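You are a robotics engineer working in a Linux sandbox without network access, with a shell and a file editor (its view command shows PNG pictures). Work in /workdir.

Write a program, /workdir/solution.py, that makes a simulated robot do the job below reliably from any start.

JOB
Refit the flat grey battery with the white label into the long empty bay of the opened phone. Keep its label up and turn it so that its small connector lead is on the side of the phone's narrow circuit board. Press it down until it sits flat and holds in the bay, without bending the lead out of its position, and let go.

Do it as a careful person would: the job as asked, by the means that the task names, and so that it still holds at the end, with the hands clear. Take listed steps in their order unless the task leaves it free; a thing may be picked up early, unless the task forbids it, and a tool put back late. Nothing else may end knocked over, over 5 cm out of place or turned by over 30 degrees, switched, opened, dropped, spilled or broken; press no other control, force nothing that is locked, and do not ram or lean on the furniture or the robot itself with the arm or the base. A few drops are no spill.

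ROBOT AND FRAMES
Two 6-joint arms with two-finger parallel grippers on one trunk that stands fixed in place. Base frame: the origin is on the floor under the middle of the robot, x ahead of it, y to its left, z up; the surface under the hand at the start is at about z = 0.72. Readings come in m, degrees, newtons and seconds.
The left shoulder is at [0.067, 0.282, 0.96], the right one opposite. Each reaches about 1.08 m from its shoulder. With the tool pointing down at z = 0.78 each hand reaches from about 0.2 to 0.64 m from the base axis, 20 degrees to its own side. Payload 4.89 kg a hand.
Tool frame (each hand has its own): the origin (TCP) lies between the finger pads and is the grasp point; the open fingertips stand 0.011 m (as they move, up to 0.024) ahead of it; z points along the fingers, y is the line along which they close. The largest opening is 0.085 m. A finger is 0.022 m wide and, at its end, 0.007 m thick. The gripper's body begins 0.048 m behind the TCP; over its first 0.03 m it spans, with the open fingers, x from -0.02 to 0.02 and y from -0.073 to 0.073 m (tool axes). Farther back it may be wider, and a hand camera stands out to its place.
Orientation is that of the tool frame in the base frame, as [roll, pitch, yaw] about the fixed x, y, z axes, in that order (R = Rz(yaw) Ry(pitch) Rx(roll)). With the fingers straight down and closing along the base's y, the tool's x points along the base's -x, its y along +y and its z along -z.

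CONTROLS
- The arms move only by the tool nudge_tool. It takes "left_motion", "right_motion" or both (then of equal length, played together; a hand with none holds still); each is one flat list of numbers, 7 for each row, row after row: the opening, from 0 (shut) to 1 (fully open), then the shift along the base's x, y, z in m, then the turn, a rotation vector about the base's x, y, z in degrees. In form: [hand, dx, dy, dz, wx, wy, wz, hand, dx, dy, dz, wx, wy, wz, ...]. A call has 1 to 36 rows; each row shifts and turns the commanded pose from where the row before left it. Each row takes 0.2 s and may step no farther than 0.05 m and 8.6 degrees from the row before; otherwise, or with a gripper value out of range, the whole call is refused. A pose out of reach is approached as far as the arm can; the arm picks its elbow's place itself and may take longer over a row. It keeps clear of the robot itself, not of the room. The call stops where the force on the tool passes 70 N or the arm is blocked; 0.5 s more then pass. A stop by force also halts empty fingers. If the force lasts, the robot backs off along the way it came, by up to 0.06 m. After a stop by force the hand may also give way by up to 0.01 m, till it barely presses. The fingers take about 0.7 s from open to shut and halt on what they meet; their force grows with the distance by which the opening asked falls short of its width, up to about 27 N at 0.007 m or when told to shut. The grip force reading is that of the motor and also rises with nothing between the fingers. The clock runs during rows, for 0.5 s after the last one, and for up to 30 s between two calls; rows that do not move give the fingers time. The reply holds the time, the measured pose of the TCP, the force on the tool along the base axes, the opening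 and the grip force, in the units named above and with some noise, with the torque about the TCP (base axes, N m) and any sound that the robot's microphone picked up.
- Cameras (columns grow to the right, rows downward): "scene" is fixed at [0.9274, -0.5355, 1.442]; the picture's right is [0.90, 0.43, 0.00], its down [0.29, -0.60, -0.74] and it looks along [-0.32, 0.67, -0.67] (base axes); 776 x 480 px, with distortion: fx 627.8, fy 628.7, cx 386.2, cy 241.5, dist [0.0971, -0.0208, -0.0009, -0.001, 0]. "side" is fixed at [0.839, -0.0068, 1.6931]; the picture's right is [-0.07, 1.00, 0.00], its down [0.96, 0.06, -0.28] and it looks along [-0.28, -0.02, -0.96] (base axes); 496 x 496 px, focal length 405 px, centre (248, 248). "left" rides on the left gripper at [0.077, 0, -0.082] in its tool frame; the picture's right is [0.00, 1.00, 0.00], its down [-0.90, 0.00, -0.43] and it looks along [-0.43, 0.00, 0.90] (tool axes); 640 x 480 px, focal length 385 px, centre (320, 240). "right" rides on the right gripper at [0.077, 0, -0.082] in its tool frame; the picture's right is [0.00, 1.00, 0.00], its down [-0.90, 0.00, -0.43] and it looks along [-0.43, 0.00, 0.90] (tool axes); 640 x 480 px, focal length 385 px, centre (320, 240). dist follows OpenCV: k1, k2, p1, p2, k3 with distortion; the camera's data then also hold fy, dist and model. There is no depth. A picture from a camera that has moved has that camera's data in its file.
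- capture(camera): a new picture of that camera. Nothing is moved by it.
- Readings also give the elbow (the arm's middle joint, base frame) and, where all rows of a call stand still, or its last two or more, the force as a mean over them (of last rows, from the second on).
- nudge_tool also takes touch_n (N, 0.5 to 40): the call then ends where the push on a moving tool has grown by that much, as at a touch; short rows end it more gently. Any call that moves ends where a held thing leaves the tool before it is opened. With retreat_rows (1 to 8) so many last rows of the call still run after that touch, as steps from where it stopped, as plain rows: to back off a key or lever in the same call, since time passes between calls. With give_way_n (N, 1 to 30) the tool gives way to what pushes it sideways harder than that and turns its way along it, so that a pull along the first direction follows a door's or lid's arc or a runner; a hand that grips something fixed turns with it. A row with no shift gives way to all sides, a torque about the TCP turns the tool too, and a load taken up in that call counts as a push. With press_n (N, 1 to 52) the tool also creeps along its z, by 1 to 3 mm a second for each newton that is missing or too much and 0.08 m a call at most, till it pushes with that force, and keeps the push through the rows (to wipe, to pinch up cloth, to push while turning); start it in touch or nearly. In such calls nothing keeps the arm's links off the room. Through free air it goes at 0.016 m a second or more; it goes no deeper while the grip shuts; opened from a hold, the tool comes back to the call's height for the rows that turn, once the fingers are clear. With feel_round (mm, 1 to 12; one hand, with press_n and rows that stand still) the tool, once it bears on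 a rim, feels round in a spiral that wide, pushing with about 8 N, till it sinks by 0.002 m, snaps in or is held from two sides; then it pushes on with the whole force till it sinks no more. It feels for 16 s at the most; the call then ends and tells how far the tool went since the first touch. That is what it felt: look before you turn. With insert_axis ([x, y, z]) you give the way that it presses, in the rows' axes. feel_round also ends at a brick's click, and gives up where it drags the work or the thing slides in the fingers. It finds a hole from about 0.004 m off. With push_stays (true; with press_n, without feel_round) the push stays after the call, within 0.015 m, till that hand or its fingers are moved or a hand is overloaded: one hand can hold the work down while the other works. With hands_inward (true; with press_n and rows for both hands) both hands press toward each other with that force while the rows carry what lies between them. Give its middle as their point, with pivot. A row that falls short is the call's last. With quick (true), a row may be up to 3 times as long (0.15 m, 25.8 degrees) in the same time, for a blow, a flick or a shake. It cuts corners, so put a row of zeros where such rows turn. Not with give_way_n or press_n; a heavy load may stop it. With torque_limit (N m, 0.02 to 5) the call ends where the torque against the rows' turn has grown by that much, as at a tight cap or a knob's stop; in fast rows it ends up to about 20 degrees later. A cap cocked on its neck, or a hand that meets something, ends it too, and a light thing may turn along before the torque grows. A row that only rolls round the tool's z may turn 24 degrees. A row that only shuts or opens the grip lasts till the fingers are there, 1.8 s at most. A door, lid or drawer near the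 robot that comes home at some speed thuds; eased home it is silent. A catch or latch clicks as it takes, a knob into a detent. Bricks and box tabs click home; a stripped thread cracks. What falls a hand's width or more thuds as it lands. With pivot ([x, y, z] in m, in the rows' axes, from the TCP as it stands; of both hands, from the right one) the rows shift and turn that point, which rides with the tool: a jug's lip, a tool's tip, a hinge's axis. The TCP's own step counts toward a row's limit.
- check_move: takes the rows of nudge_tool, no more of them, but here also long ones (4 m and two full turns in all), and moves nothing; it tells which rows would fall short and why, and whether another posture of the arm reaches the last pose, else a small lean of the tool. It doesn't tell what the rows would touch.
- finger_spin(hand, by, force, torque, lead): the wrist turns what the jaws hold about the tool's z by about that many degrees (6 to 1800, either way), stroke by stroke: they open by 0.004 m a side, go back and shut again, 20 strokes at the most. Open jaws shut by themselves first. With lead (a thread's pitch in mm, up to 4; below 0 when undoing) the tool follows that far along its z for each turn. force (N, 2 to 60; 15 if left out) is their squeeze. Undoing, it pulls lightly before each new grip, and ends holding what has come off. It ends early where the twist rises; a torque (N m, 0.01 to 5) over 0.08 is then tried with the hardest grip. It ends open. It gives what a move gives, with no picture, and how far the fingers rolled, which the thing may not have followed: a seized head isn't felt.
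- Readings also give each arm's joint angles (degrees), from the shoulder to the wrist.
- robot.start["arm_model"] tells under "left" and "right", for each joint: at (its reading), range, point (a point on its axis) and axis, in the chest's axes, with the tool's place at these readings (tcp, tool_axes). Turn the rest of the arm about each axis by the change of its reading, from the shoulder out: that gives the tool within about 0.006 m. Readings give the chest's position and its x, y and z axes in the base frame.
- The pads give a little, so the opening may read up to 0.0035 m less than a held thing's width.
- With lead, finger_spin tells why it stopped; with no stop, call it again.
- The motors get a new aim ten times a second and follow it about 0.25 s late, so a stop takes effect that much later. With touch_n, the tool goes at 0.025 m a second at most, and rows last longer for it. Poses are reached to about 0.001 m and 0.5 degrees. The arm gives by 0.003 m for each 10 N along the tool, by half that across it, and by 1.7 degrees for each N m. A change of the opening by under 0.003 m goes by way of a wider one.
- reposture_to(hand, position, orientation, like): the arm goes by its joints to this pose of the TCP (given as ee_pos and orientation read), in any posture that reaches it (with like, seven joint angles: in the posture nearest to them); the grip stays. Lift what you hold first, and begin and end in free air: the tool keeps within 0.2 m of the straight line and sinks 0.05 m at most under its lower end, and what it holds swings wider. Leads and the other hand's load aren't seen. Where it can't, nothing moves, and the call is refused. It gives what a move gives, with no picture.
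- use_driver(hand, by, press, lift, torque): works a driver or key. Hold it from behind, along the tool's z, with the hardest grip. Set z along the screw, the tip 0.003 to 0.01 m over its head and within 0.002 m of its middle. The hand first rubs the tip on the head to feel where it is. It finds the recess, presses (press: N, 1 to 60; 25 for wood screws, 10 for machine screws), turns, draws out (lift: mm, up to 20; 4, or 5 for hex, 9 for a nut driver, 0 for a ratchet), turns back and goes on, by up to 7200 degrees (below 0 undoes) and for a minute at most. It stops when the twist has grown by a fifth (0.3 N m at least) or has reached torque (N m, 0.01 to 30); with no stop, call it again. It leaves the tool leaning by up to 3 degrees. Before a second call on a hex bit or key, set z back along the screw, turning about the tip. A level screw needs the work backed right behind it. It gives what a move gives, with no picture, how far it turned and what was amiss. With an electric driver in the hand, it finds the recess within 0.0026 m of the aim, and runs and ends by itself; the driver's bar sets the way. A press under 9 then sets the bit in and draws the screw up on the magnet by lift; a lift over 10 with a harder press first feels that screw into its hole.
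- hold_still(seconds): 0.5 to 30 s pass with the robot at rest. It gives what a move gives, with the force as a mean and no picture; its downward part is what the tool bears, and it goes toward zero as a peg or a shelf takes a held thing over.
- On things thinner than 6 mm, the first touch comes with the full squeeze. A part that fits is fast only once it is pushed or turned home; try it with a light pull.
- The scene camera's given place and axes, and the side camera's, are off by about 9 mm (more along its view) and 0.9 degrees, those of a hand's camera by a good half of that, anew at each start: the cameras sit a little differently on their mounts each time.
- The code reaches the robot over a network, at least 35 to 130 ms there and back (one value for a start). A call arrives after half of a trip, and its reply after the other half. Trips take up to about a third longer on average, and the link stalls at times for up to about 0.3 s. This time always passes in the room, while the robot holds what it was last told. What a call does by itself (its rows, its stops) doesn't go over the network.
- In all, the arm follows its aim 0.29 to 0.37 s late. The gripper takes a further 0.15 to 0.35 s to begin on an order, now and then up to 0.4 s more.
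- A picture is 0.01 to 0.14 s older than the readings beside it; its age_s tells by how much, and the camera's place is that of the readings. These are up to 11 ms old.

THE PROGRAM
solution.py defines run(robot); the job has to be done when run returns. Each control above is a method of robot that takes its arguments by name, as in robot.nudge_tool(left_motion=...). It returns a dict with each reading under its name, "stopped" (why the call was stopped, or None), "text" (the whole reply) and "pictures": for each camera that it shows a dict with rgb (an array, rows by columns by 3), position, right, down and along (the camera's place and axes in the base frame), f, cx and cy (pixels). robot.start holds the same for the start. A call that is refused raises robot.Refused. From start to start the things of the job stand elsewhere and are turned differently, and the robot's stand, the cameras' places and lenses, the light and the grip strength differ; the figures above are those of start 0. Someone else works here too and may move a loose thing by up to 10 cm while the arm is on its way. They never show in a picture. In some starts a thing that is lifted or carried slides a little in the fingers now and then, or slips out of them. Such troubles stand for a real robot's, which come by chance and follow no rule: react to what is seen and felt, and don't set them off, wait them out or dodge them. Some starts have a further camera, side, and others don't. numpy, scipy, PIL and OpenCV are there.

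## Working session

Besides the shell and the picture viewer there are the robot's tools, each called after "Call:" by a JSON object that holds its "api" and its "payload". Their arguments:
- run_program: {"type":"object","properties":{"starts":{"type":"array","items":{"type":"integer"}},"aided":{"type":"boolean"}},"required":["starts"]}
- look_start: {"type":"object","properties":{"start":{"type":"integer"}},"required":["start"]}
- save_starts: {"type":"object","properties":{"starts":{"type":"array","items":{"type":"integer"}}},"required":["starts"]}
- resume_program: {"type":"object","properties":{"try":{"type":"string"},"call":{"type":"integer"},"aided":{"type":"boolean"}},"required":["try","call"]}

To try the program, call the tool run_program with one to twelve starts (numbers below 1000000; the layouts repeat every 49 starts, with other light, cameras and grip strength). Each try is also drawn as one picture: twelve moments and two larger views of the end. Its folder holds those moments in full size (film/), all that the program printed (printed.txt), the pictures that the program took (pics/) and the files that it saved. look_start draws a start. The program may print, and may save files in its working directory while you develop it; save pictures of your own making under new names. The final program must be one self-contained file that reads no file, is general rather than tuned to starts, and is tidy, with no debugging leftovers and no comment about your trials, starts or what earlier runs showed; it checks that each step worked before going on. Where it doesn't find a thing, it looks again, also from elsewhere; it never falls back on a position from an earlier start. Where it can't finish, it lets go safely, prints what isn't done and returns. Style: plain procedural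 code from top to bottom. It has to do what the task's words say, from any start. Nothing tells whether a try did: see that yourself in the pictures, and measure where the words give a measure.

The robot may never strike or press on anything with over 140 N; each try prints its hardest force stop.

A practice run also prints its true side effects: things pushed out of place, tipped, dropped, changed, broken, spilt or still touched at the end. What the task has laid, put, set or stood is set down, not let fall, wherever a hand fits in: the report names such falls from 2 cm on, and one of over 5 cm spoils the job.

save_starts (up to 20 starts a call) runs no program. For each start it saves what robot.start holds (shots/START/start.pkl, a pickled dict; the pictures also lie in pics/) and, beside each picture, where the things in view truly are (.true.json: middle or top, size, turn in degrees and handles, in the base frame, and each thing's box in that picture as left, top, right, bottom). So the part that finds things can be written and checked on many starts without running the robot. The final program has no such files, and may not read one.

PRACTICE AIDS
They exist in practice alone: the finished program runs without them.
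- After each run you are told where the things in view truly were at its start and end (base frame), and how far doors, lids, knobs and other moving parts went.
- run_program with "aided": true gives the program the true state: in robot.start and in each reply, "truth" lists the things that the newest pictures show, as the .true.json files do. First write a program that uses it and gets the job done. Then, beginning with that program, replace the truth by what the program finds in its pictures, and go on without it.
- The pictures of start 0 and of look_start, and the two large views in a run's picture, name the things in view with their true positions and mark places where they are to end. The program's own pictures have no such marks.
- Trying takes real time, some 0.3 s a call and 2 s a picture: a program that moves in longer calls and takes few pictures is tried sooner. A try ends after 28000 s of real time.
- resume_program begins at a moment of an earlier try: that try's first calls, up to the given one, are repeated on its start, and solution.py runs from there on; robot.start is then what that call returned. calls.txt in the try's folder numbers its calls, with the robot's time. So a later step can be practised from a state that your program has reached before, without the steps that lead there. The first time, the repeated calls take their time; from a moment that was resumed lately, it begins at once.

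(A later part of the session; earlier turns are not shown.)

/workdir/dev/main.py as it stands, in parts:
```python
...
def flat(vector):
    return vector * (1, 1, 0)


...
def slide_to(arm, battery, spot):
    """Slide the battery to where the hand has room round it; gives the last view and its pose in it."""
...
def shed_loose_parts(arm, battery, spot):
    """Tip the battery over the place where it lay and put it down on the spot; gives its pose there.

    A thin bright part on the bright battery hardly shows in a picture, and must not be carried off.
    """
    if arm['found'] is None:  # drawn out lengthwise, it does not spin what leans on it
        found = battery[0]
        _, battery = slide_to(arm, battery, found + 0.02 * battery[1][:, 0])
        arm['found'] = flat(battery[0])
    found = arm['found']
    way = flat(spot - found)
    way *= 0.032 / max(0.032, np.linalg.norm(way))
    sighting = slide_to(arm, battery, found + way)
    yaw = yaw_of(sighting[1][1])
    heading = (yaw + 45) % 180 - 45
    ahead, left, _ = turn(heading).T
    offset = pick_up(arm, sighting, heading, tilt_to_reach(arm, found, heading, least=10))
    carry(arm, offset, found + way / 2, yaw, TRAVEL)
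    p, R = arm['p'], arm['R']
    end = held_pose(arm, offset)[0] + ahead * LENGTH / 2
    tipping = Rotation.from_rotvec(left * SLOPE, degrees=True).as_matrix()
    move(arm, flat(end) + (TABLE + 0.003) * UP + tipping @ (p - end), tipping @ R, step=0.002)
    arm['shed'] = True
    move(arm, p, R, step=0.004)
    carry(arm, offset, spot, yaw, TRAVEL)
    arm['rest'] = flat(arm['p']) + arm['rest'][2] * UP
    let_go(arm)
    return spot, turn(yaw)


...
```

View /workdir/runs/030_start19/film.png

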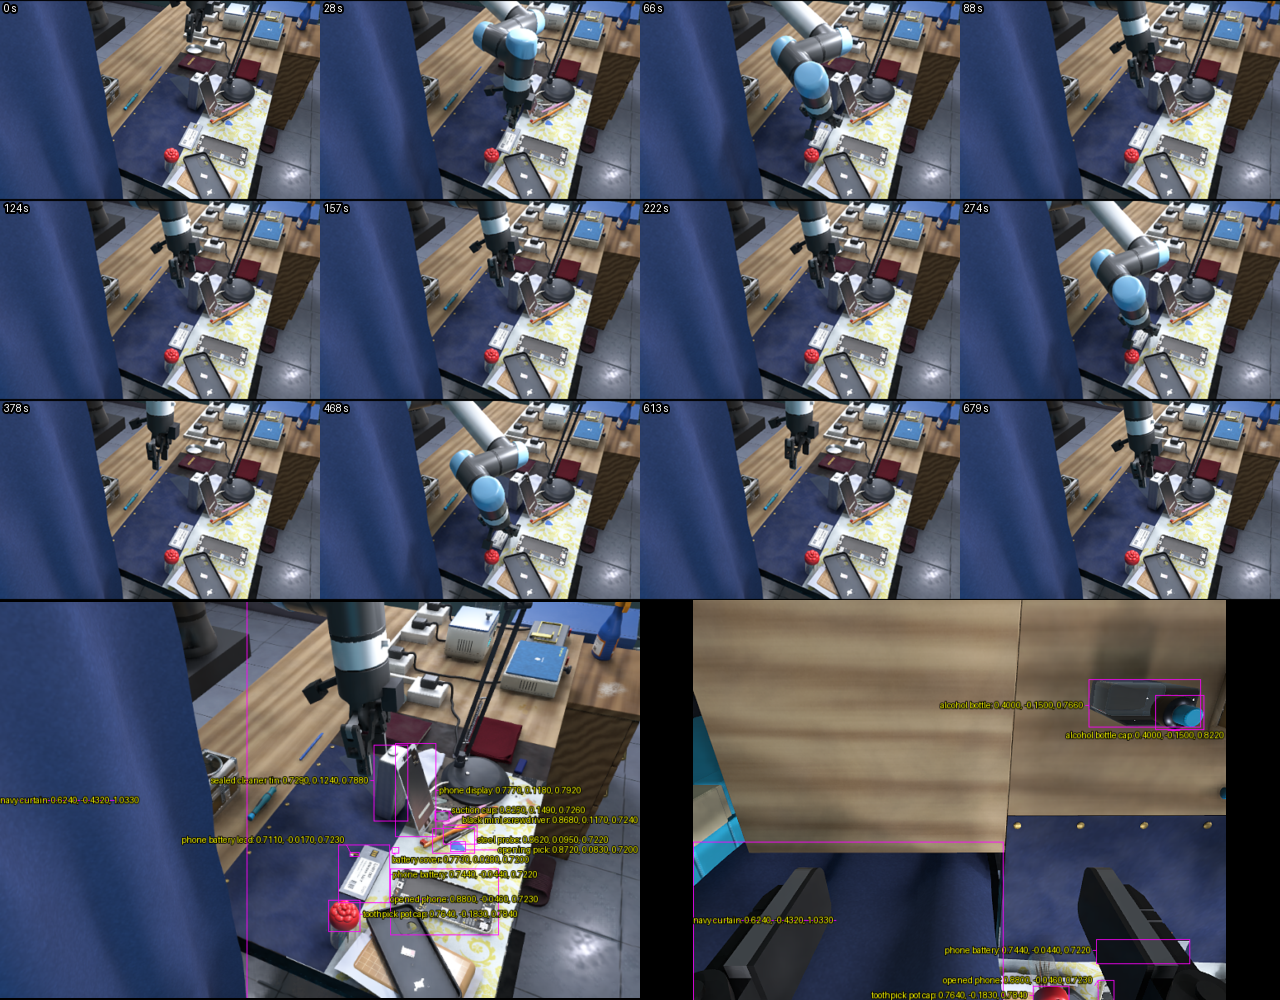

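```bash
cd /workdir; python - <<'EOF'
s = open('dev/main.py').read()
s = s.replace('''        found = battery[0]
        _, battery = slide_to(arm, battery, found + 0.02 * battery[1][:, 0])
        arm['found'] = flat(battery[0])
''','''        _, battery = slide_to(arm, battery, battery[0] + 0.02 * battery[1][:, 0])
        arm['found'] = battery[0]
''')
open('dev/main.py','w').write(s)
EOF
cat dev/main.py dev/debug_tail.py > solution.py; grep -n "pot\|tilt" runs/029_start19/trace.txt | head; python - <<'EOF'
import numpy as np
for t in (10,14,18,22,26):
    r=np.radians(t); print(t, 'behind', .077*np.cos(r)+.082*np.sin(r), 'above', .082*np.cos(r)-.077*np.sin(r))
EOF
```

```text
11:   spot [653.7 -28.1 720. ]
13:   tilt 0
15:   OBJ toothpick pot ([0.759, -0.176, 0.752], 90.0, 0)
25:   tilt 10
48:   tilt 12
50:   tilt 0
80:   tilt 12
10 behind 0.0900693475506283 above 0.06738332606664743
14 behind 0.09455036636242448 above 0.0609362635934573
18 behind 0.09857074529347251 above 0.05419232576933164
22 behind 0.10211089746174741 above 0.047184368381451354
26 behind 0.10515357560174021 above 0.039946533493772744
```

Call:
{"api": "run_program", "payload": {"starts": [19,26,48,4,39], "aided": true}}

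```text
start 19: the program ran to its end; ended at 155 s after 113 calls; force stops 0; side effects: none; picture: runs/031_start19/film.png
truly, at the start (base frame, m): opened phone middle [0.88, -0.046, 0.723], turned 2.0 degrees; navy curtain middle [0.624, -0.432, 1.033], its own corners [[0.605, -0.599, 0.153], [0.633, -0.258, 0.154], [0.637, -0.255, 1.91], [0.619, -0.6, 1.91]], 2% lying open; lamp lower arm middle [0.839, 0.258, 0.942], turned to -0.0 degrees (shut -15.0, open 35.0); sealed cleaner tin middle [0.729, 0.124, 0.788], turned 83.0 degrees; phone display middle [0.777, 0.118, 0.792], turned 173.0 degrees; glass screen guard middle [0.652, 0.221, 0.72], turned 142.0 degrees; white wiping rag middle [0.743, 0.263, 0.724], its own corners [[0.743, 0.165, 0.721], [0.678, 0.257, 0.721], [0.746, 0.357, 0.721], [0.681, 0.271, 0.723]], 58% lying open; lamp swivel middle [0.818, 0.288, 0.767], turned to -0.0 degrees (shut -70.0, open 70.0); alcohol bottle cap middle [0.4, -0.15, 0.822], turned 90.0 degrees; nipper handle middle [0.787, 0.19, 0.728], turned to -0.0 degrees (shut 0.0, open 28.0); repair book cover middle [0.645, 0.388, 0.734], turned to -0.0 degrees (shut 0.0, open 180.0); repair book middle [0.645, 0.388, 0.727], turned 86.0 degrees; black flex board middle [0.808, 0.187, 0.721], turned 90.0 degrees; steel nippers middle [0.811, 0.17, 0.723], turned 90.0 degrees; plastic spudger middle [0.5, 0.25, 0.723], turned 90.0 degrees; alcohol bottle middle [0.4, -0.15, 0.766], turned 90.0 degrees
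truly, at the end (base frame, m): opened phone middle [0.88, -0.045, 0.723], turned 2.0 degrees; sealed cleaner tin middle [0.729, 0.124, 0.788], turned 83.0 degrees; phone display middle [0.777, 0.118, 0.792], turned 173.0 degrees; battery cover middle [0.774, 0.03, 0.72], turned -11.0 degrees; alcohol bottle cap middle [0.4, -0.15, 0.822], turned 90.0 degrees; board screw middle [0.808, -0.034, 0.724], turned 2.0 degrees; board screw middle [0.822, -0.066, 0.725], turned 2.0 degrees; board screw middle [0.813, -0.074, 0.724], turned 2.0 degrees; toothpick pot cap middle [0.759, -0.176, 0.784], turned 90.0 degrees; navy curtain middle [0.624, -0.432, 1.033], its own corners [[0.605, -0.599, 0.153], [0.633, -0.258, 0.154], [0.637, -0.255, 1.91], [0.619, -0.6, 1.91]], 2% lying open; phone battery lead middle [0.849, -0.069, 0.724], turned to -0.0 degrees (shut 0.0, open 95.0); toothpick middle [0.755, -0.165, 0.753], turned 90.0 degrees; black mini screwdriver middle [0.868, 0.117, 0.724], turned 58.0 degrees; board screw middle [0.845, -0.081, 0.723], turned 2.0 degrees; steel probe middle [0.862, 0.095, 0.722], turned 60.0 degrees; alcohol bottle middle [0.4, -0.15, 0.766], turned 90.0 degrees
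truly, parts that move: lamp lower arm turns from -15 (shut) to 35 (open) degrees: -0 at the start, -0 to -0 on the way, -0 at the end; lamp swivel turns from -70 (shut) to 70 (open) degrees: -0 at the start, -0 to -0 on the way, -0 at the end; nipper handle turns from 0 (shut) to 28 (open) degrees: -0 at the start, -0 to -0 on the way, -0 at the end; repair book cover turns from 0 (shut) to 180 (open) degrees: -0 at the start, -0 to -0 on the way, -0 at the end; parts case handle turns from 0 (shut) to 178 (open) degrees: -0 at the start, -0 to -0 on the way, -0 at the end; phone battery lead turns from 0 (shut) to 95 (open) degrees: -0 at the start, -0 to -0 on the way, -0 at the end; driver swivel cap turns from 0 (shut) to 360 (open) degrees: 0 at the start, 0 to 0 on the way, 0 at the end; parts case latch turns from 0 (shut) to 80 (open) degrees: 0 at the start, 0 to 0 on the way, 0 at the end
Done: the battery sits in the bay.

start 26: the program ran to its end; ended at 308 s after 236 calls; force stops 0; side effects: none; picture: runs/031_start26/film.png
truly, at the start (base frame, m): opened phone middle [0.922, 0.007, 0.723], turned 22.0 degrees; lamp lower arm middle [0.839, 0.308, 0.942], turned to -0.0 degrees (shut -15.0, open 35.0); sealed cleaner tin middle [0.729, 0.173, 0.788], turned 83.0 degrees; phone display middle [0.777, 0.167, 0.792], turned 173.0 degrees; navy curtain middle [0.624, -0.382, 1.033], its own corners [[0.604, -0.549, 0.153], [0.633, -0.208, 0.154], [0.637, -0.205, 1.91], [0.619, -0.55, 1.91]], 2% lying open; glass screen guard middle [0.652, 0.271, 0.72], turned 142.0 degrees; alcohol bottle cap middle [0.4, -0.1, 0.822], turned 90.0 degrees; white wiping rag middle [0.743, 0.313, 0.724], its own corners [[0.743, 0.214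, 0.721], [0.679, 0.306, 0.721], [0.746, 0.407, 0.721], [0.681, 0.321, 0.723]], 58% lying open; lamp swivel middle [0.818, 0.338, 0.767], turned to -0.0 degrees (shut -70.0, open 70.0); nipper handle middle [0.787, 0.24, 0.728], turned to -0.0 degrees (shut 0.0, open 28.0); steel nippers middle [0.811, 0.22, 0.723], turned 90.0 degrees; black flex board middle [0.808, 0.236, 0.721], turned 90.0 degrees; suction cup middle [0.825, 0.199, 0.726], turned 90.0 degrees; alcohol bottle middle [0.4, -0.1, 0.766], turned 90.0 degrees; lamp upper arm middle [0.864, 0.254, 1.186], turned to -0.0 degrees (shut -30.0, open 30.0); repair book cover middle [0.645, 0.438, 0.734], turned to -0.0 degrees (shut 0.0, open 180.0)
truly, at the end (base frame, m): opened phone middle [0.922, 0.007, 0.723], turned 22.0 degrees; toothpick pot cap middle [0.759, -0.126, 0.784], turned 90.0 degrees; phone display middle [0.777, 0.167, 0.792], turned 173.0 degrees; sealed cleaner tin middle [0.729, 0.173, 0.788], turned 83.0 degrees; alcohol bottle cap middle [0.4, -0.1, 0.822], turned 90.0 degrees; battery cover middle [0.778, 0.045, 0.72], turned -23.0 degrees; toothpick middle [0.768, -0.119, 0.753], turned 90.0 degrees; toothpick middle [0.769, -0.127, 0.753], turned 90.0 degrees; toothpick pot middle [0.759, -0.126, 0.752], turned 90.0 degrees; toothpick middle [0.769, -0.132, 0.753], turned 90.0 degrees; toothpick middle [0.764, -0.136, 0.753], turned 90.0 degrees; board screw middle [0.851, -0.007, 0.724], turned 22.0 degrees; board screw middle [0.869, -0.043, 0.724], turned 22.0 degrees; board screw middle [0.875, -0.033, 0.725], turned 22.0 degrees; alcohol bottle middle [0.4, -0.1, 0.766], turned 90.0 degrees; sim tray middle [0.861, -0.128, 0.746], turned 96.0 degrees
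truly, parts that move: lamp lower arm turns from -15 (shut) to 35 (open) degrees: -0 at the start, -0 to -0 on the way, -0 at the end; lamp swivel turns from -70 (shut) to 70 (open) degrees: -0 at the start, -0 to -0 on the way, -0 at the end; nipper handle turns from 0 (shut) to 28 (open) degrees: -0 at the start, -0 to -0 on the way, -0 at the end; lamp upper arm turns from -30 (shut) to 30 (open) degrees: -0 at the start, -0 to -0 on the way, -0 at the end; repair book cover turns from 0 (shut) to 180 (open) degrees: -0 at the start, -0 to -0 on the way, -0 at the end; phone battery lead turns from 0 (shut) to 95 (open) degrees: -0 at the start, -0 to 4.6 on the way, -0 at the end; parts case handle turns from 0 (shut) to 178 (open) degrees: -0 at the start, -0 to -0 on the way, -0 at the end; driver swivel cap turns from 0 (shut) to 360 (open) degrees: 0 at the start, 0 to 0 on the way, 0 at the end
Setback: the battery slipped out of the fingers
Setback: the battery slipped out of the fingers
Setback: the battery slipped out of the fingers
Setback: the battery slipped out of the fingers
Done: the battery sits in the bay.

start 48: the program ran to its end; ended at 146 s after 101 calls; force stops 0; side effects: none; picture: runs/031_start48/film.png
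truly, at the start (base frame, m): opened phone middle [0.912, 0.073, 0.723], turned 14.0 degrees; navy curtain middle [0.624, -0.332, 1.033], its own corners [[0.604, -0.499, 0.153], [0.633, -0.158, 0.154], [0.637, -0.155, 1.91], [0.619, -0.5, 1.91]], 2% lying open; alcohol bottle cap middle [0.4, -0.05, 0.822], turned 90.0 degrees; sealed cleaner tin middle [0.729, 0.223, 0.788], turned 83.0 degrees; lamp lower arm middle [0.839, 0.358, 0.942], turned to -0.0 degrees (shut -15.0, open 35.0); glass screen guard middle [0.652, 0.321, 0.72], turned 142.0 degrees; phone display middle [0.777, 0.217, 0.792], turned 173.0 degrees; plastic spudger middle [0.5, 0.35, 0.723], turned 90.0 degrees; alcohol bottle middle [0.4, -0.05, 0.766], turned 90.0 degrees; toothpick pot cap middle [0.759, -0.076, 0.784], turned 90.0 degrees; white wiping rag middle [0.743, 0.363, 0.724], its own corners [[0.743, 0.264, 0.721], [0.679, 0.356, 0.721], [0.746, 0.457, 0.721], [0.681, 0.371, 0.723]], 58% lying open; teal precision screwdriver middle [0.5, 0.156, 0.728], turned 90.0 degrees; nipper handle middle [0.787, 0.29, 0.728], turned to -0.0 degrees (shut 0.0, open 28.0); repair book cover middle [0.645, 0.488, 0.734], turned to -0.0 degrees (shut 0.0, open 180.0); parts case handle middle [0.415, 0.1, 0.806], turned to -0.0 degrees (shut 0.0, open 178.0); lamp swivel middle [0.818, 0.388, 0.767], turned to -0.0 degrees (shut -70.0, open 70.0)
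truly, at the end (base frame, m): opened phone middle [0.912, 0.073, 0.723], turned 14.0 degrees; toothpick pot cap middle [0.759, -0.076, 0.784], turned 90.0 degrees; toothpick middle [0.754, -0.072, 0.753], turned 90.0 degrees; alcohol bottle cap middle [0.4, -0.05, 0.822], turned 90.0 degrees; toothpick middle [0.768, -0.069, 0.753], turned 90.0 degrees; toothpick middle [0.75, -0.079, 0.753], turned 90.0 degrees; toothpick middle [0.769, -0.077, 0.753], turned 90.0 degrees; toothpick pot middle [0.759, -0.076, 0.752], turned 90.0 degrees; toothpick middle [0.769, -0.082, 0.753], turned 90.0 degrees; toothpick middle [0.764, -0.086, 0.753], turned 90.0 degrees; board screw middle [0.84, 0.07, 0.724], turned 14.0 degrees; board screw middle [0.853, 0.031, 0.724], turned 14.0 degrees; battery cover middle [0.797, 0.13, 0.72], turned 43.0 degrees; board screw middle [0.859, 0.041, 0.725], turned 14.0 degrees; phone display middle [0.777, 0.217, 0.792], turned 173.0 degrees; sealed cleaner tin middle [0.729, 0.223, 0.788], turned 83.0 degrees
truly, parts that move: lamp lower arm turns from -15 (shut) to 35 (open) degrees: -0 at the start, -0 to -0 on the way, -0 at the end; nipper handle turns from 0 (shut) to 28 (open) degrees: -0 at the start, -0 to -0 on the way, -0 at the end; repair book cover turns from 0 (shut) to 180 (open) degrees: -0 at the start, -0 to -0 on the way, -0 at the end; parts case handle turns from 0 (shut) to 178 (open) degrees: -0 at the start, -0 to -0 on the way, -0 at the end; lamp swivel turns from -70 (shut) to 70 (open) degrees: -0 at the start, -0 to -0 on the way, -0 at the end; parts case lid turns from 0 (shut) to 100 (open) degrees: -0 at the start, -0 to -0 on the way, -0 at the end; phone battery lead turns from 0 (shut) to 95 (open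) degrees: -0 at the start, -0 to -0 on the way, -0 at the end; driver swivel cap turns from 0 (shut) to 360 (open) degrees: 0 at the start, 0 to 0 on the way, 0 at the end
Done: the battery sits in the bay.

start 4: the program ran to its end; ended at 153 s after 105 calls; force stops 0; side effects: none; picture: runs/031_start4/film.png
truly, at the start (base frame, m): opened phone middle [0.927, -0.008, 0.723], turned 5.0 degrees; plastic spudger middle [0.55, 0.3, 0.723], turned 90.0 degrees; navy curtain middle [0.674, -0.382, 1.033], its own corners [[0.654, -0.549, 0.153], [0.683, -0.208, 0.154], [0.687, -0.205, 1.91], [0.669, -0.55, 1.91]], 2% lying open; glass screen guard middle [0.702, 0.271, 0.72], turned 142.0 degrees; alcohol bottle cap middle [0.45, -0.1, 0.822], turned 90.0 degrees; teal precision screwdriver middle [0.55, 0.106, 0.728], turned 90.0 degrees; parts case handle middle [0.465, 0.05, 0.806], turned to -0.0 degrees (shut 0.0, open 178.0); parts case lid middle [0.45, 0.05, 0.792], turned to -0.0 degrees (shut 0.0, open 100.0); sealed cleaner tin middle [0.779, 0.173, 0.788], turned 83.0 degrees; parts case latch middle [0.492, 0.05, 0.756], turned to 0.0 degrees (shut 0.0, open 80.0); repair book cover middle [0.695, 0.438, 0.734], turned to -0.0 degrees (shut 0.0, open 180.0); repair book middle [0.695, 0.438, 0.727], turned 86.0 degrees; rosin block middle [0.446, 0.072, 0.731], turned 95.0 degrees; driver swivel cap middle [0.55, 0.037, 0.726], turned to 0.0 degrees (shut 0.0, open 360.0); aluminium parts case middle [0.45, 0.05, 0.745], turned 90.0 degrees; alcohol bottle middle [0.45, -0.1, 0.766], turned 90.0 degrees
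truly, at the end (base frame, m): opened phone middle [0.927, -0.008, 0.723], turned 5.0 degrees; sealed cleaner tin middle [0.779, 0.173, 0.788], turned 83.0 degrees; alcohol bottle cap middle [0.45, -0.1, 0.822], turned 90.0 degrees; toothpick pot cap middle [0.809, -0.126, 0.784], turned 90.0 degrees; phone display middle [0.827, 0.167, 0.792], turned 173.0 degrees; toothpick middle [0.8, -0.129, 0.753], turned 90.0 degrees; board screw middle [0.855, -0.001, 0.724], turned 5.0 degrees; toothpick pot middle [0.809, -0.126, 0.752], turned 90.0 degrees; toothpick middle [0.819, -0.132, 0.753], turned 90.0 degrees; toothpick middle [0.814, -0.136, 0.753], turned 90.0 degrees; board screw middle [0.862, -0.041, 0.724], turned 5.0 degrees; board screw middle [0.87, -0.032, 0.725], turned 5.0 degrees; driver swivel cap middle [0.55, 0.037, 0.726], turned to 0.0 degrees (shut 0.0, open 360.0); teal precision screwdriver middle [0.55, 0.106, 0.728], turned 90.0 degrees; navy curtain middle [0.674, -0.382, 1.033], its own corners [[0.654, -0.549, 0.153], [0.683, -0.208, 0.154], [0.687, -0.205, 1.91], [0.669, -0.55, 1.91]], 2% lying open; alcohol bottle middle [0.45, -0.1, 0.766], turned 90.0 degrees
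truly, parts that move: parts case handle turns from 0 (shut) to 178 (open) degrees: -0 at the start, -0 to -0 on the way, -0 at the end; parts case lid turns from 0 (shut) to 100 (open) degrees: -0 at the start, -0 to -0 on the way, -0 at the end; parts case latch turns from 0 (shut) to 80 (open) degrees: 0 at the start, 0 to 0 on the way, 0 at the end; repair book cover turns from 0 (shut) to 180 (open) degrees: -0 at the start, -0 to -0 on the way, -0 at the end; driver swivel cap turns from 0 (shut) to 360 (open) degrees: 0 at the start, 0 to 0 on the way, 0 at the end; phone battery lead turns from 0 (shut) to 95 (open) degrees: -0 at the start, -0 to -0 on the way, -0 at the end
Done: the battery sits in the bay.

start 39: the program ran to its end; ended at 388 s after 275 calls; force stops 0; side effects: none; picture: runs/031_start39/film.png
truly, at the start (base frame, m): opened phone middle [0.905, 0.01, 0.723], turned 14.0 degrees; navy curtain middle [0.624, -0.382, 1.033], its own corners [[0.604, -0.549, 0.153], [0.633, -0.208, 0.154], [0.637, -0.205, 1.91], [0.619, -0.55, 1.91]], 2% lying open; lamp lower arm middle [0.839, 0.308, 0.942], turned to -0.0 degrees (shut -15.0, open 35.0); glass screen guard middle [0.652, 0.271, 0.72], turned 142.0 degrees; sealed cleaner tin middle [0.729, 0.173, 0.788], turned 83.0 degrees; repair book cover middle [0.645, 0.438, 0.734], turned to -0.0 degrees (shut 0.0, open 180.0); repair book middle [0.645, 0.438, 0.727], turned 86.0 degrees; plastic spudger middle [0.5, 0.3, 0.723], turned 90.0 degrees; white wiping rag middle [0.743, 0.313, 0.724], its own corners [[0.743, 0.214, 0.721], [0.679, 0.306, 0.721], [0.746, 0.407, 0.721], [0.681, 0.321, 0.723]], 58% lying open; alcohol bottle cap middle [0.4, -0.1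, 0.822], turned 90.0 degrees; phone display middle [0.777, 0.167, 0.792], turned 173.0 degrees; lamp swivel middle [0.818, 0.338, 0.767], turned to -0.0 degrees (shut -70.0, open 70.0); nipper handle middle [0.787, 0.24, 0.728], turned to -0.0 degrees (shut 0.0, open 28.0); black flex board middle [0.808, 0.236, 0.721], turned 90.0 degrees; alcohol bottle middle [0.4, -0.1, 0.766], turned 90.0 degrees; steel nippers middle [0.811, 0.22, 0.723], turned 90.0 degrees
truly, at the end (base frame, m): opened phone middle [0.904, 0.009, 0.723], turned 14.0 degrees; toothpick pot cap middle [0.759, -0.126, 0.784], turned 90.0 degrees; sealed cleaner tin middle [0.729, 0.173, 0.788], turned 83.0 degrees; phone display middle [0.777, 0.167, 0.792], turned 173.0 degrees; battery cover middle [0.776, 0.072, 0.72], turned -1.0 degrees; toothpick middle [0.755, -0.115, 0.753], turned 90.0 degrees; toothpick middle [0.75, -0.129, 0.753], turned 90.0 degrees; board screw middle [0.832, 0.006, 0.724], turned 14.0 degrees; alcohol bottle cap middle [0.4, -0.1, 0.822], turned 90.0 degrees; toothpick pot middle [0.759, -0.126, 0.752], turned 90.0 degrees; toothpick middle [0.769, -0.132, 0.753], turned 90.0 degrees; board screw middle [0.845, -0.032, 0.724], turned 14.0 degrees; board screw middle [0.851, -0.023, 0.725], turned 14.0 degrees; phone battery lead middle [0.879, -0.02, 0.724], turned to -0.0 degrees (shut 0.0, open 95.0); board screw middle [0.878, -0.032, 0.723], turned 14.0 degrees; navy curtain middle [0.624, -0.382, 1.033], its own corners [[0.604, -0.549, 0.153], [0.633, -0.208, 0.154], [0.637, -0.205, 1.91], [0.619, -0.55, 1.91]], 2% lying open
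truly, parts that move: lamp lower arm turns from -15 (shut) to 35 (open) degrees: -0 at the start, -0 to -0 on the way, -0 at the end; repair book cover turns from 0 (shut) to 180 (open) degrees: -0 at the start, -0 to -0 on the way, -0 at the end; lamp swivel turns from -70 (shut) to 70 (open) degrees: -0 at the start, -0 to -0 on the way, -0 at the end; nipper handle turns from 0 (shut) to 28 (open) degrees: -0 at the start, -0 to -0 on the way, -0 at the end; phone battery lead turns from 0 (shut) to 95 (open) degrees: -0 at the start, -0 to -0 on the way, -0 at the end; parts case handle turns from 0 (shut) to 178 (open) degrees: -0 at the start, -0 to -0 on the way, -0 at the end; driver swivel cap turns from 0 (shut) to 360 (open) degrees: 0 at the start, 0 to 0 on the way, 0 at the end; parts case latch turns from 0 (shut) to 80 (open) degrees: 0 at the start, 0 to 0 on the way, 0 at the end
Setback: the battery slipped out of the fingers
Setback: the battery slipped out of the fingers
Setback: the battery slipped out of the fingers
Setback: the battery slipped out of the fingers
Setback: the battery did not come up level
Setback: the battery slipped out of the fingers
Done: the battery sits in the bay.
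```

```bash
cd /workdir; for s in 19 26 48 4 39; do echo == $s; grep -E "OBJ battery|OBJ tooth|SLIDE|left the tool|Setback|LEAD" runs/031_start$s/trace.txt | cut -c1-170 | uniq | head -40; done
```

```text
== 19
   OBJ battery cover ([0.774, 0.033, 0.723], -11.0, 16)
   OBJ toothpick pot ([0.759, -0.176, 0.752], 90.0, 0)
   SLIDE at [775.1 -45.6 715.9] way [  0.2 -19.9   0. ] twist 0.0
   OBJ battery cover ([0.774, 0.03, 0.72], -11.0, 0)
   SLIDE at [776.4 -38.1 715.9] way [-32.    3.8  -0. ] twist 0.0
== 26
   OBJ battery cover ([0.797, 0.045, 0.723], -33.0, 22)
   OBJ toothpick pot ([0.759, -0.126, 0.752], 90.0, 0)
   SLIDE at [763.2  -1.4 728.4] way [ -2.9 -19.6  -0. ] twist 0.0
   OBJ battery cover ([0.8, 0.043, 0.72], -23.0, 0)
   SLIDE at [762.4   3.8 728.2] way [-31.8   3.8   0. ] twist 0.0
107.6 d [0.5 1.7 1.2]  -> [645.2  13.1 758.7] [14.0, 164.4] F [-0.3, 0.1, 0.0] o 0.0386 stopped in row 15 (left hand): the held thing left the tool; t 
Setback: the battery slipped out of the fingers
142.7 d [ 0.9 -0.2  0.1]  -> [648.   17.7 758.4] [15.9, -175.3] F [-0.2, -0.6, 0.0] o 0.0398 stopped in row 7 (left hand): the held thing left the tool; th 
Setback: the battery slipped out of the fingers
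   LEAD 4.6
180.4 d [227.1   0.1   0. ]  -> [817.9  14.9 760.7] [15.8, -157.8] F [-0.3, 0.0, -0.1] o 0.0391 stopped in row 11 (left hand): the held thing left the tool; t 
Setback: the battery slipped out of the fingers
   LEAD 4.6
   OBJ battery cover ([0.799, 0.045, 0.72], -22.0, 0)
217.8 d [117.9   0.7  -0.1]  -> [878.3  16.9 760.7] [16.0, -157.6] F [0.3, -0.3, 0.2] o 0.0393 stopped in row 6 (left hand): the held thing left the tool; th 
Setback: the battery slipped out of the fingers
   LEAD 4.6
   SLIDE at [807.9   0.5 726.2] way [-83.7   0.   -0. ] twist 0.0
   LEAD 4.6
   OBJ battery cover ([0.778, 0.045, 0.72], -22.0, 0)
   LEAD 4.6
   OBJ battery cover ([0.778, 0.045, 0.72], -23.0, 0)
   LEAD 4.6
== 48
   OBJ toothpick pot ([0.759, -0.076, 0.752], 90.0, 0)
   OBJ battery cover ([0.796, 0.13, 0.722], 42.0, 34)
   SLIDE at [773.1  54.2 715.8] way [  1.4 -18.6   0. ] twist 0.0
   OBJ battery cover ([0.797, 0.13, 0.72], 43.0, 0)
   SLIDE at [774.3  63.2 716.4] way [-30.8   8.1  -0. ] twist 0.0
== 4
   OBJ battery cover ([0.816, 0.064, 0.724], -8.0, 0)
   OBJ toothpick pot ([0.809, -0.126, 0.752], 90.0, 0)
   SLIDE at [821.6  -6.  721.1] way [ -1.  -20.9   0. ] twist 0.0
   OBJ battery cover ([0.817, 0.045, 0.724], -8.0, 0)
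   SLIDE at [821.7   1.  721.2] way [-31.6   4.9  -0. ] twist 0.0
   OBJ battery cover ([0.788, 0.049, 0.724], -8.0, 0)
   OBJ battery cover ([0.789, 0.049, 0.738], -8.0, 0)
   OBJ battery cover ([0.801, 0.068, 0.72], -8.0, 0)
== 39
   OBJ battery cover ([0.785, 0.064, 0.724], 1.0, 0)
   OBJ toothpick pot ([0.759, -0.126, 0.752], 90.0, 0)
   SLIDE at [774.8  -3.9 711.1] way [  2.1 -20.9   0. ] twist 0.0
   OBJ battery cover ([0.787, 0.045, 0.724], 1.0, 0)
   SLIDE at [776.6   4.2 710.9] way [-31.6   5.5   0. ] twist 0.0
   OBJ battery cover ([0.757, 0.05, 0.724], 1.0, 0)
   OBJ battery cover ([0.756, 0.051, 0.738], 0.0, 0)
   OBJ battery cover ([0.776, 0.072, 0.72], -1.0, 0)
108.6 d [2.2 4.  0.9]  -> [651.4  20.3 758.9] [12.2, 161.6] F [0.5, -0.1, 0.3] o 0.0382 stopped in row 15 (left hand): the held thing left the tool; t 
Setback: the battery slipped out of the fingers
143.2 d [3.2 3.4 1.6]  -> [653.   19.3 759.8] [12.1, -171.0] F [0.2, -0.5, 0.4] o 0.0393 stopped in row 6 (left hand): the held thing left the tool; th 
Setback: the battery slipped out of the fingers
179.3 d [ 3.5 -4.5  1.4]  -> [654.9  23.1 759.2] [11.9, -165.5] F [-0.6, -0.5, 0.7] o 0.0391 stopped in row 3 (left hand): the held thing left the tool; th 
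Setback: the battery slipped out of the fingers
217.2 d [204.4  -0.3   0.9]  -> [859.7  23.3 760. ] [11.7, -165.3] F [0.3, -1.3, -0.1] o 0.042 stopped in row 11 (left hand): the held thing left the tool; t 
Setback: the battery slipped out of the fingers
   SLIDE at [756.2  12.7 722.6] way [-41.   -0.5  -0. ] twist 0.0
Setback: the battery did not come up level
   SLIDE at [753.2  21.9 720.4] way [-2.9 -2.4 -0. ] twist 0.0
314.6 d [40.2 -1.2  0.1]  -> [896.8  19.6 757.7] [11.9, -165.6] F [0.6, -0.2, -0.4] o 0.0397 stopped in row 3 (left hand): the held thing left the tool; th 
Setback: the battery slipped out of the fingers
   SLIDE at [885.8  18.2 723.4] way [11.6  3.  -0. ] twist -1.7
   SLIDE at [929.   31.  723.1] way [ 0.3 -1.3  0. ] twist -1.9
```

Call:
{"api": "run_program", "payload": {"starts": [25,34,29,32,35,45,16,18,20,21,22,23], "aided": true}}

```text
start 25: the program ran to its end; ended at 148 s after 110 calls; force stops 0; side effects: none; picture: runs/032_start25/film.png
truly, at the start (base frame, m): opened phone middle [0.978, 0.006, 0.723], turned 1.0 degrees; alcohol bottle cap middle [0.45, -0.1, 0.822], turned 90.0 degrees; alcohol bottle middle [0.45, -0.1, 0.766], turned 90.0 degrees; navy curtain middle [0.674, -0.382, 1.033], its own corners [[0.654, -0.549, 0.153], [0.683, -0.208, 0.154], [0.687, -0.205, 1.91], [0.669, -0.55, 1.91]], 2% lying open; lamp lower arm middle [0.889, 0.308, 0.942], turned to -0.0 degrees (shut -15.0, open 35.0); plastic spudger middle [0.55, 0.3, 0.723], turned 90.0 degrees; repair book cover middle [0.695, 0.438, 0.734], turned to -0.0 degrees (shut 0.0, open 180.0); repair book middle [0.695, 0.438, 0.727], turned 86.0 degrees; glass screen guard middle [0.702, 0.271, 0.72], turned 142.0 degrees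; parts case handle middle [0.465, 0.05, 0.806], turned to -0.0 degrees (shut 0.0, open 178.0); sealed cleaner tin middle [0.779, 0.173, 0.788], turned 83.0 degrees; parts case lid middle [0.45, 0.05, 0.792], turned to -0.0 degrees (shut 0.0, open 100.0); white wiping rag middle [0.793, 0.313, 0.724], its own corners [[0.793, 0.214, 0.721], [0.729, 0.306, 0.721], [0.796, 0.407, 0.721], [0.731, 0.321, 0.723]], 58% lying open; parts case latch middle [0.492, 0.05, 0.756], turned to 0.0 degrees (shut 0.0, open 80.0); spare flex board middle [0.438, 0.026, 0.736], turned 113.0 degrees; amber tape roll middle [0.444, 0.024, 0.729], turned 87.0 degrees
truly, at the end (base frame, m): opened phone middle [0.979, 0.006, 0.723], turned 1.0 degrees; alcohol bottle cap middle [0.45, -0.1, 0.822], turned 90.0 degrees; sealed cleaner tin middle [0.779, 0.173, 0.788], turned 83.0 degrees; toothpick pot cap middle [0.809, -0.126, 0.784], turned 90.0 degrees; phone display middle [0.827, 0.167, 0.792], turned 173.0 degrees; alcohol bottle middle [0.45, -0.1, 0.766], turned 90.0 degrees; toothpick pot middle [0.809, -0.126, 0.752], turned 90.0 degrees; driver swivel cap middle [0.55, 0.037, 0.726], turned to 0.0 degrees (shut 0.0, open 360.0); battery cover middle [0.873, 0.085, 0.72], turned -12.0 degrees; teal precision screwdriver middle [0.55, 0.106, 0.728], turned 90.0 degrees; board screw middle [0.907, 0.019, 0.724], turned 1.0 degrees; board screw middle [0.911, -0.022, 0.724], turned 1.0 degrees; parts case handle middle [0.465, 0.05, 0.806], turned to -0.0 degrees (shut 0.0, open 178.0); board screw middle [0.92, -0.014, 0.725], turned 1.0 degrees; parts case latch middle [0.492, 0.05, 0.756], turned to 0.0 degrees (shut 0.0, open 80.0); sim tray middle [0.911, -0.128, 0.746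], turned 96.0 degrees
truly, parts that move: lamp lower arm turns from -15 (shut) to 35 (open) degrees: -0 at the start, -0 to -0 on the way, -0 at the end; repair book cover turns from 0 (shut) to 180 (open) degrees: -0 at the start, -0 to -0 on the way, -0 at the end; parts case handle turns from 0 (shut) to 178 (open) degrees: -0 at the start, -0 to -0 on the way, -0 at the end; parts case lid turns from 0 (shut) to 100 (open) degrees: -0 at the start, -0 to -0 on the way, -0 at the end; parts case latch turns from 0 (shut) to 80 (open) degrees: 0 at the start, 0 to 0 on the way, 0 at the end; lamp swivel turns from -70 (shut) to 70 (open) degrees: -0 at the start, -0 to -0 on the way, -0 at the end; driver swivel cap turns from 0 (shut) to 360 (open) degrees: 0 at the start, 0 to 0 on the way, 0 at the end; phone battery lead turns from 0 (shut) to 95 (open) degrees: -0 at the start, -0 to -0 on the way, -0 at the end
Done: the battery sits in the bay.

start 34: the program ran to its end; ended at 183 s after 142 calls; force stops 0; side effects: none; picture: runs/032_start34/film.png
truly, at the start (base frame, m): opened phone middle [0.946, -0.051, 0.723], turned 173.0 degrees; plastic spudger middle [0.55, 0.25, 0.723], turned 90.0 degrees; navy curtain middle [0.674, -0.432, 1.033], its own corners [[0.654, -0.599, 0.153], [0.683, -0.258, 0.154], [0.687, -0.255, 1.91], [0.669, -0.6, 1.91]], 2% lying open; glass screen guard middle [0.702, 0.221, 0.72], turned 142.0 degrees; repair book cover middle [0.695, 0.388, 0.734], turned to -0.0 degrees (shut 0.0, open 180.0); alcohol bottle cap middle [0.45, -0.15, 0.822], turned 90.0 degrees; repair book middle [0.695, 0.388, 0.727], turned 86.0 degrees; sealed cleaner tin middle [0.779, 0.123, 0.788], turned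 83.0 degrees; teal precision screwdriver middle [0.55, 0.056, 0.728], turned 90.0 degrees; white wiping rag middle [0.793, 0.263, 0.724], its own corners [[0.793, 0.164, 0.721], [0.729, 0.256, 0.721], [0.796, 0.357, 0.721], [0.731, 0.271, 0.723]], 58% lying open; parts case handle middle [0.465, 0.0, 0.806], turned to -0.0 degrees (shut 0.0, open 178.0); alcohol bottle middle [0.45, -0.15, 0.766], turned 90.0 degrees; parts case lid middle [0.45, 0.0, 0.792], turned to -0.0 degrees (shut 0.0, open 100.0); parts case latch middle [0.492, 0.0, 0.756], turned to 0.0 degrees (shut 0.0, open 80.0); toothpick pot cap middle [0.809, -0.176, 0.784], turned 90.0 degrees; steel parts dish middle [0.64, 0.505, 0.728], turned 90.0 degrees
truly, at the end (base frame, m): opened phone middle [0.947, -0.052, 0.723], turned 173.0 degrees; sealed cleaner tin middle [0.779, 0.123, 0.788], turned 83.0 degrees; phone display middle [0.827, 0.117, 0.792], turned 173.0 degrees; alcohol bottle cap middle [0.45, -0.15, 0.822], turned 90.0 degrees; navy curtain middle [0.674, -0.432, 1.033], its own corners [[0.654, -0.599, 0.153], [0.683, -0.258, 0.154], [0.687, -0.255, 1.91], [0.669, -0.6, 1.91]], 2% lying open; toothpick pot cap middle [0.81, -0.177, 0.784], turned 90.0 degrees; tiny screw middle [0.885, -0.011, 0.725], turned 173.0 degrees; camera bracket middle [0.884, -0.018, 0.725], turned 173.0 degrees; teal precision screwdriver middle [0.55, 0.056, 0.728], turned 90.0 degrees; tiny screw middle [0.882, -0.025, 0.725], turned 173.0 degrees; rear camera module middle [0.887, -0.018, 0.723], turned 173.0 degrees; driver swivel cap middle [0.55, -0.013, 0.726], turned to 0.0 degrees (shut 0.0, open 360.0); antenna plate middle [0.88, -0.046, 0.725], turned 173.0 degrees; toothpick middle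 [0.806, -0.166, 0.753], turned 90.0 degrees; alcohol bottle middle [0.45, -0.15, 0.766], turned 90.0 degrees; board screw middle [0.883, -0.071, 0.724], turned 173.0 degrees
truly, parts that move: repair book cover turns from 0 (shut) to 180 (open) degrees: -0 at the start, -0 to -0 on the way, -0 at the end; parts case handle turns from 0 (shut) to 178 (open) degrees: -0 at the start, -0 to -0 on the way, -0 at the end; parts case lid turns from 0 (shut) to 100 (open) degrees: -0 at the start, -0 to -0 on the way, -0 at the end; parts case latch turns from 0 (shut) to 80 (open) degrees: 0 at the start, 0 to 0 on the way, 0 at the end; lamp lower arm turns from -15 (shut) to 35 (open) degrees: -0 at the start, -0 to -0 on the way, -0 at the end; driver swivel cap turns from 0 (shut) to 360 (open) degrees: 0 at the start, 0 to 0 on the way, 0 at the end; phone battery lead turns from 0 (shut) to 95 (open) degrees: -0 at the start, -0 to -0 on the way, -0 at the end
Setback: the fingertips met nothing
Done: the battery sits in the bay.

start 29: the program ran to its end; ended at 149 s after 113 calls; force stops 0; side effects: none; picture: runs/032_start29/film.png
truly, at the start (base frame, m): opened phone middle [0.904, -0.068, 0.723], turned -177.0 degrees; alcohol bottle cap middle [0.4, -0.15, 0.822], turned 90.0 degrees; navy curtain middle [0.624, -0.432, 1.033], its own corners [[0.604, -0.599, 0.153], [0.633, -0.258, 0.154], [0.637, -0.255, 1.91], [0.619, -0.6, 1.91]], 2% lying open; alcohol bottle middle [0.4, -0.15, 0.766], turned 90.0 degrees; lamp lower arm middle [0.839, 0.258, 0.942], turned to -0.0 degrees (shut -15.0, open 35.0); sealed cleaner tin middle [0.729, 0.123, 0.788], turned 83.0 degrees; glass screen guard middle [0.652, 0.221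, 0.72], turned 142.0 degrees; plastic spudger middle [0.5, 0.25, 0.723], turned 90.0 degrees; phone display middle [0.777, 0.117, 0.792], turned 173.0 degrees; repair book cover middle [0.645, 0.388, 0.734], turned to -0.0 degrees (shut 0.0, open 180.0); white wiping rag middle [0.743, 0.263, 0.724], its own corners [[0.743, 0.164, 0.721], [0.679, 0.256, 0.721], [0.746, 0.357, 0.721], [0.681, 0.271, 0.723]], 58% lying open; repair book middle [0.645, 0.388, 0.727], turned 86.0 degrees; parts case handle middle [0.415, 0.0, 0.806], turned to -0.0 degrees (shut 0.0, open 178.0); lamp swivel middle [0.818, 0.288, 0.767], turned to -0.0 degrees (shut -70.0, open 70.0); parts case lid middle [0.4, 0.0, 0.792], turned to -0.0 degrees (shut 0.0, open 100.0); nipper handle middle [0.787, 0.19, 0.728], turned to -0.0 degrees (shut 0.0, open 28.0)
truly, at the end (base frame, m): opened phone middle [0.904, -0.069, 0.723], turned -177.0 degrees; alcohol bottle cap middle [0.4, -0.15, 0.822], turned 90.0 degrees; sealed cleaner tin middle [0.729, 0.123, 0.788], turned 83.0 degrees; phone display middle [0.777, 0.117, 0.792], turned 173.0 degrees; alcohol bottle middle [0.4, -0.15, 0.766], turned 90.0 degrees; tiny screw middle [0.836, -0.038, 0.725], turned -177.0 degrees; camera bracket middle [0.836, -0.045, 0.725], turned -177.0 degrees; tiny screw middle [0.836, -0.052, 0.725], turned -177.0 degrees; rear camera module middle [0.839, -0.045, 0.723], turned -177.0 degrees; toothpick pot cap middle [0.759, -0.176, 0.784], turned 90.0 degrees; antenna plate middle [0.837, -0.074, 0.725], turned -177.0 degrees; toothpick middle [0.755, -0.165, 0.753], turned 90.0 degrees; black mini screwdriver middle [0.868, 0.116, 0.724], turned 58.0 degrees; board screw middle [0.834, -0.096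, 0.724], turned -177.0 degrees; steel probe middle [0.862, 0.095, 0.722], turned 60.0 degrees; suction cup middle [0.825, 0.149, 0.726], turned 90.0 degrees
truly, parts that move: lamp lower arm turns from -15 (shut) to 35 (open) degrees: -0 at the start, -0 to -0 on the way, -0 at the end; repair book cover turns from 0 (shut) to 180 (open) degrees: -0 at the start, -0 to -0 on the way, -0 at the end; parts case handle turns from 0 (shut) to 178 (open) degrees: -0 at the start, -0 to -0 on the way, -0 at the end; lamp swivel turns from -70 (shut) to 70 (open) degrees: -0 at the start, -0 to -0 on the way, -0 at the end; parts case lid turns from 0 (shut) to 100 (open) degrees: -0 at the start, -0 to -0 on the way, -0 at the end; nipper handle turns from 0 (shut) to 28 (open) degrees: -0 at the start, -0 to -0 on the way, -0 at the end; phone battery lead turns from 0 (shut) to 95 (open) degrees: -0 at the start, -0 to -0 on the way, -0 at the end; driver swivel cap turns from 0 (shut) to 360 (open) degrees: 0 at the start, 0 to 0 on the way, 0 at the end
Done: the battery sits in the bay.

start 32: the program ran to its end; ended at 140 s after 98 calls; force stops 0; side effects: none; picture: runs/032_start32/film.png
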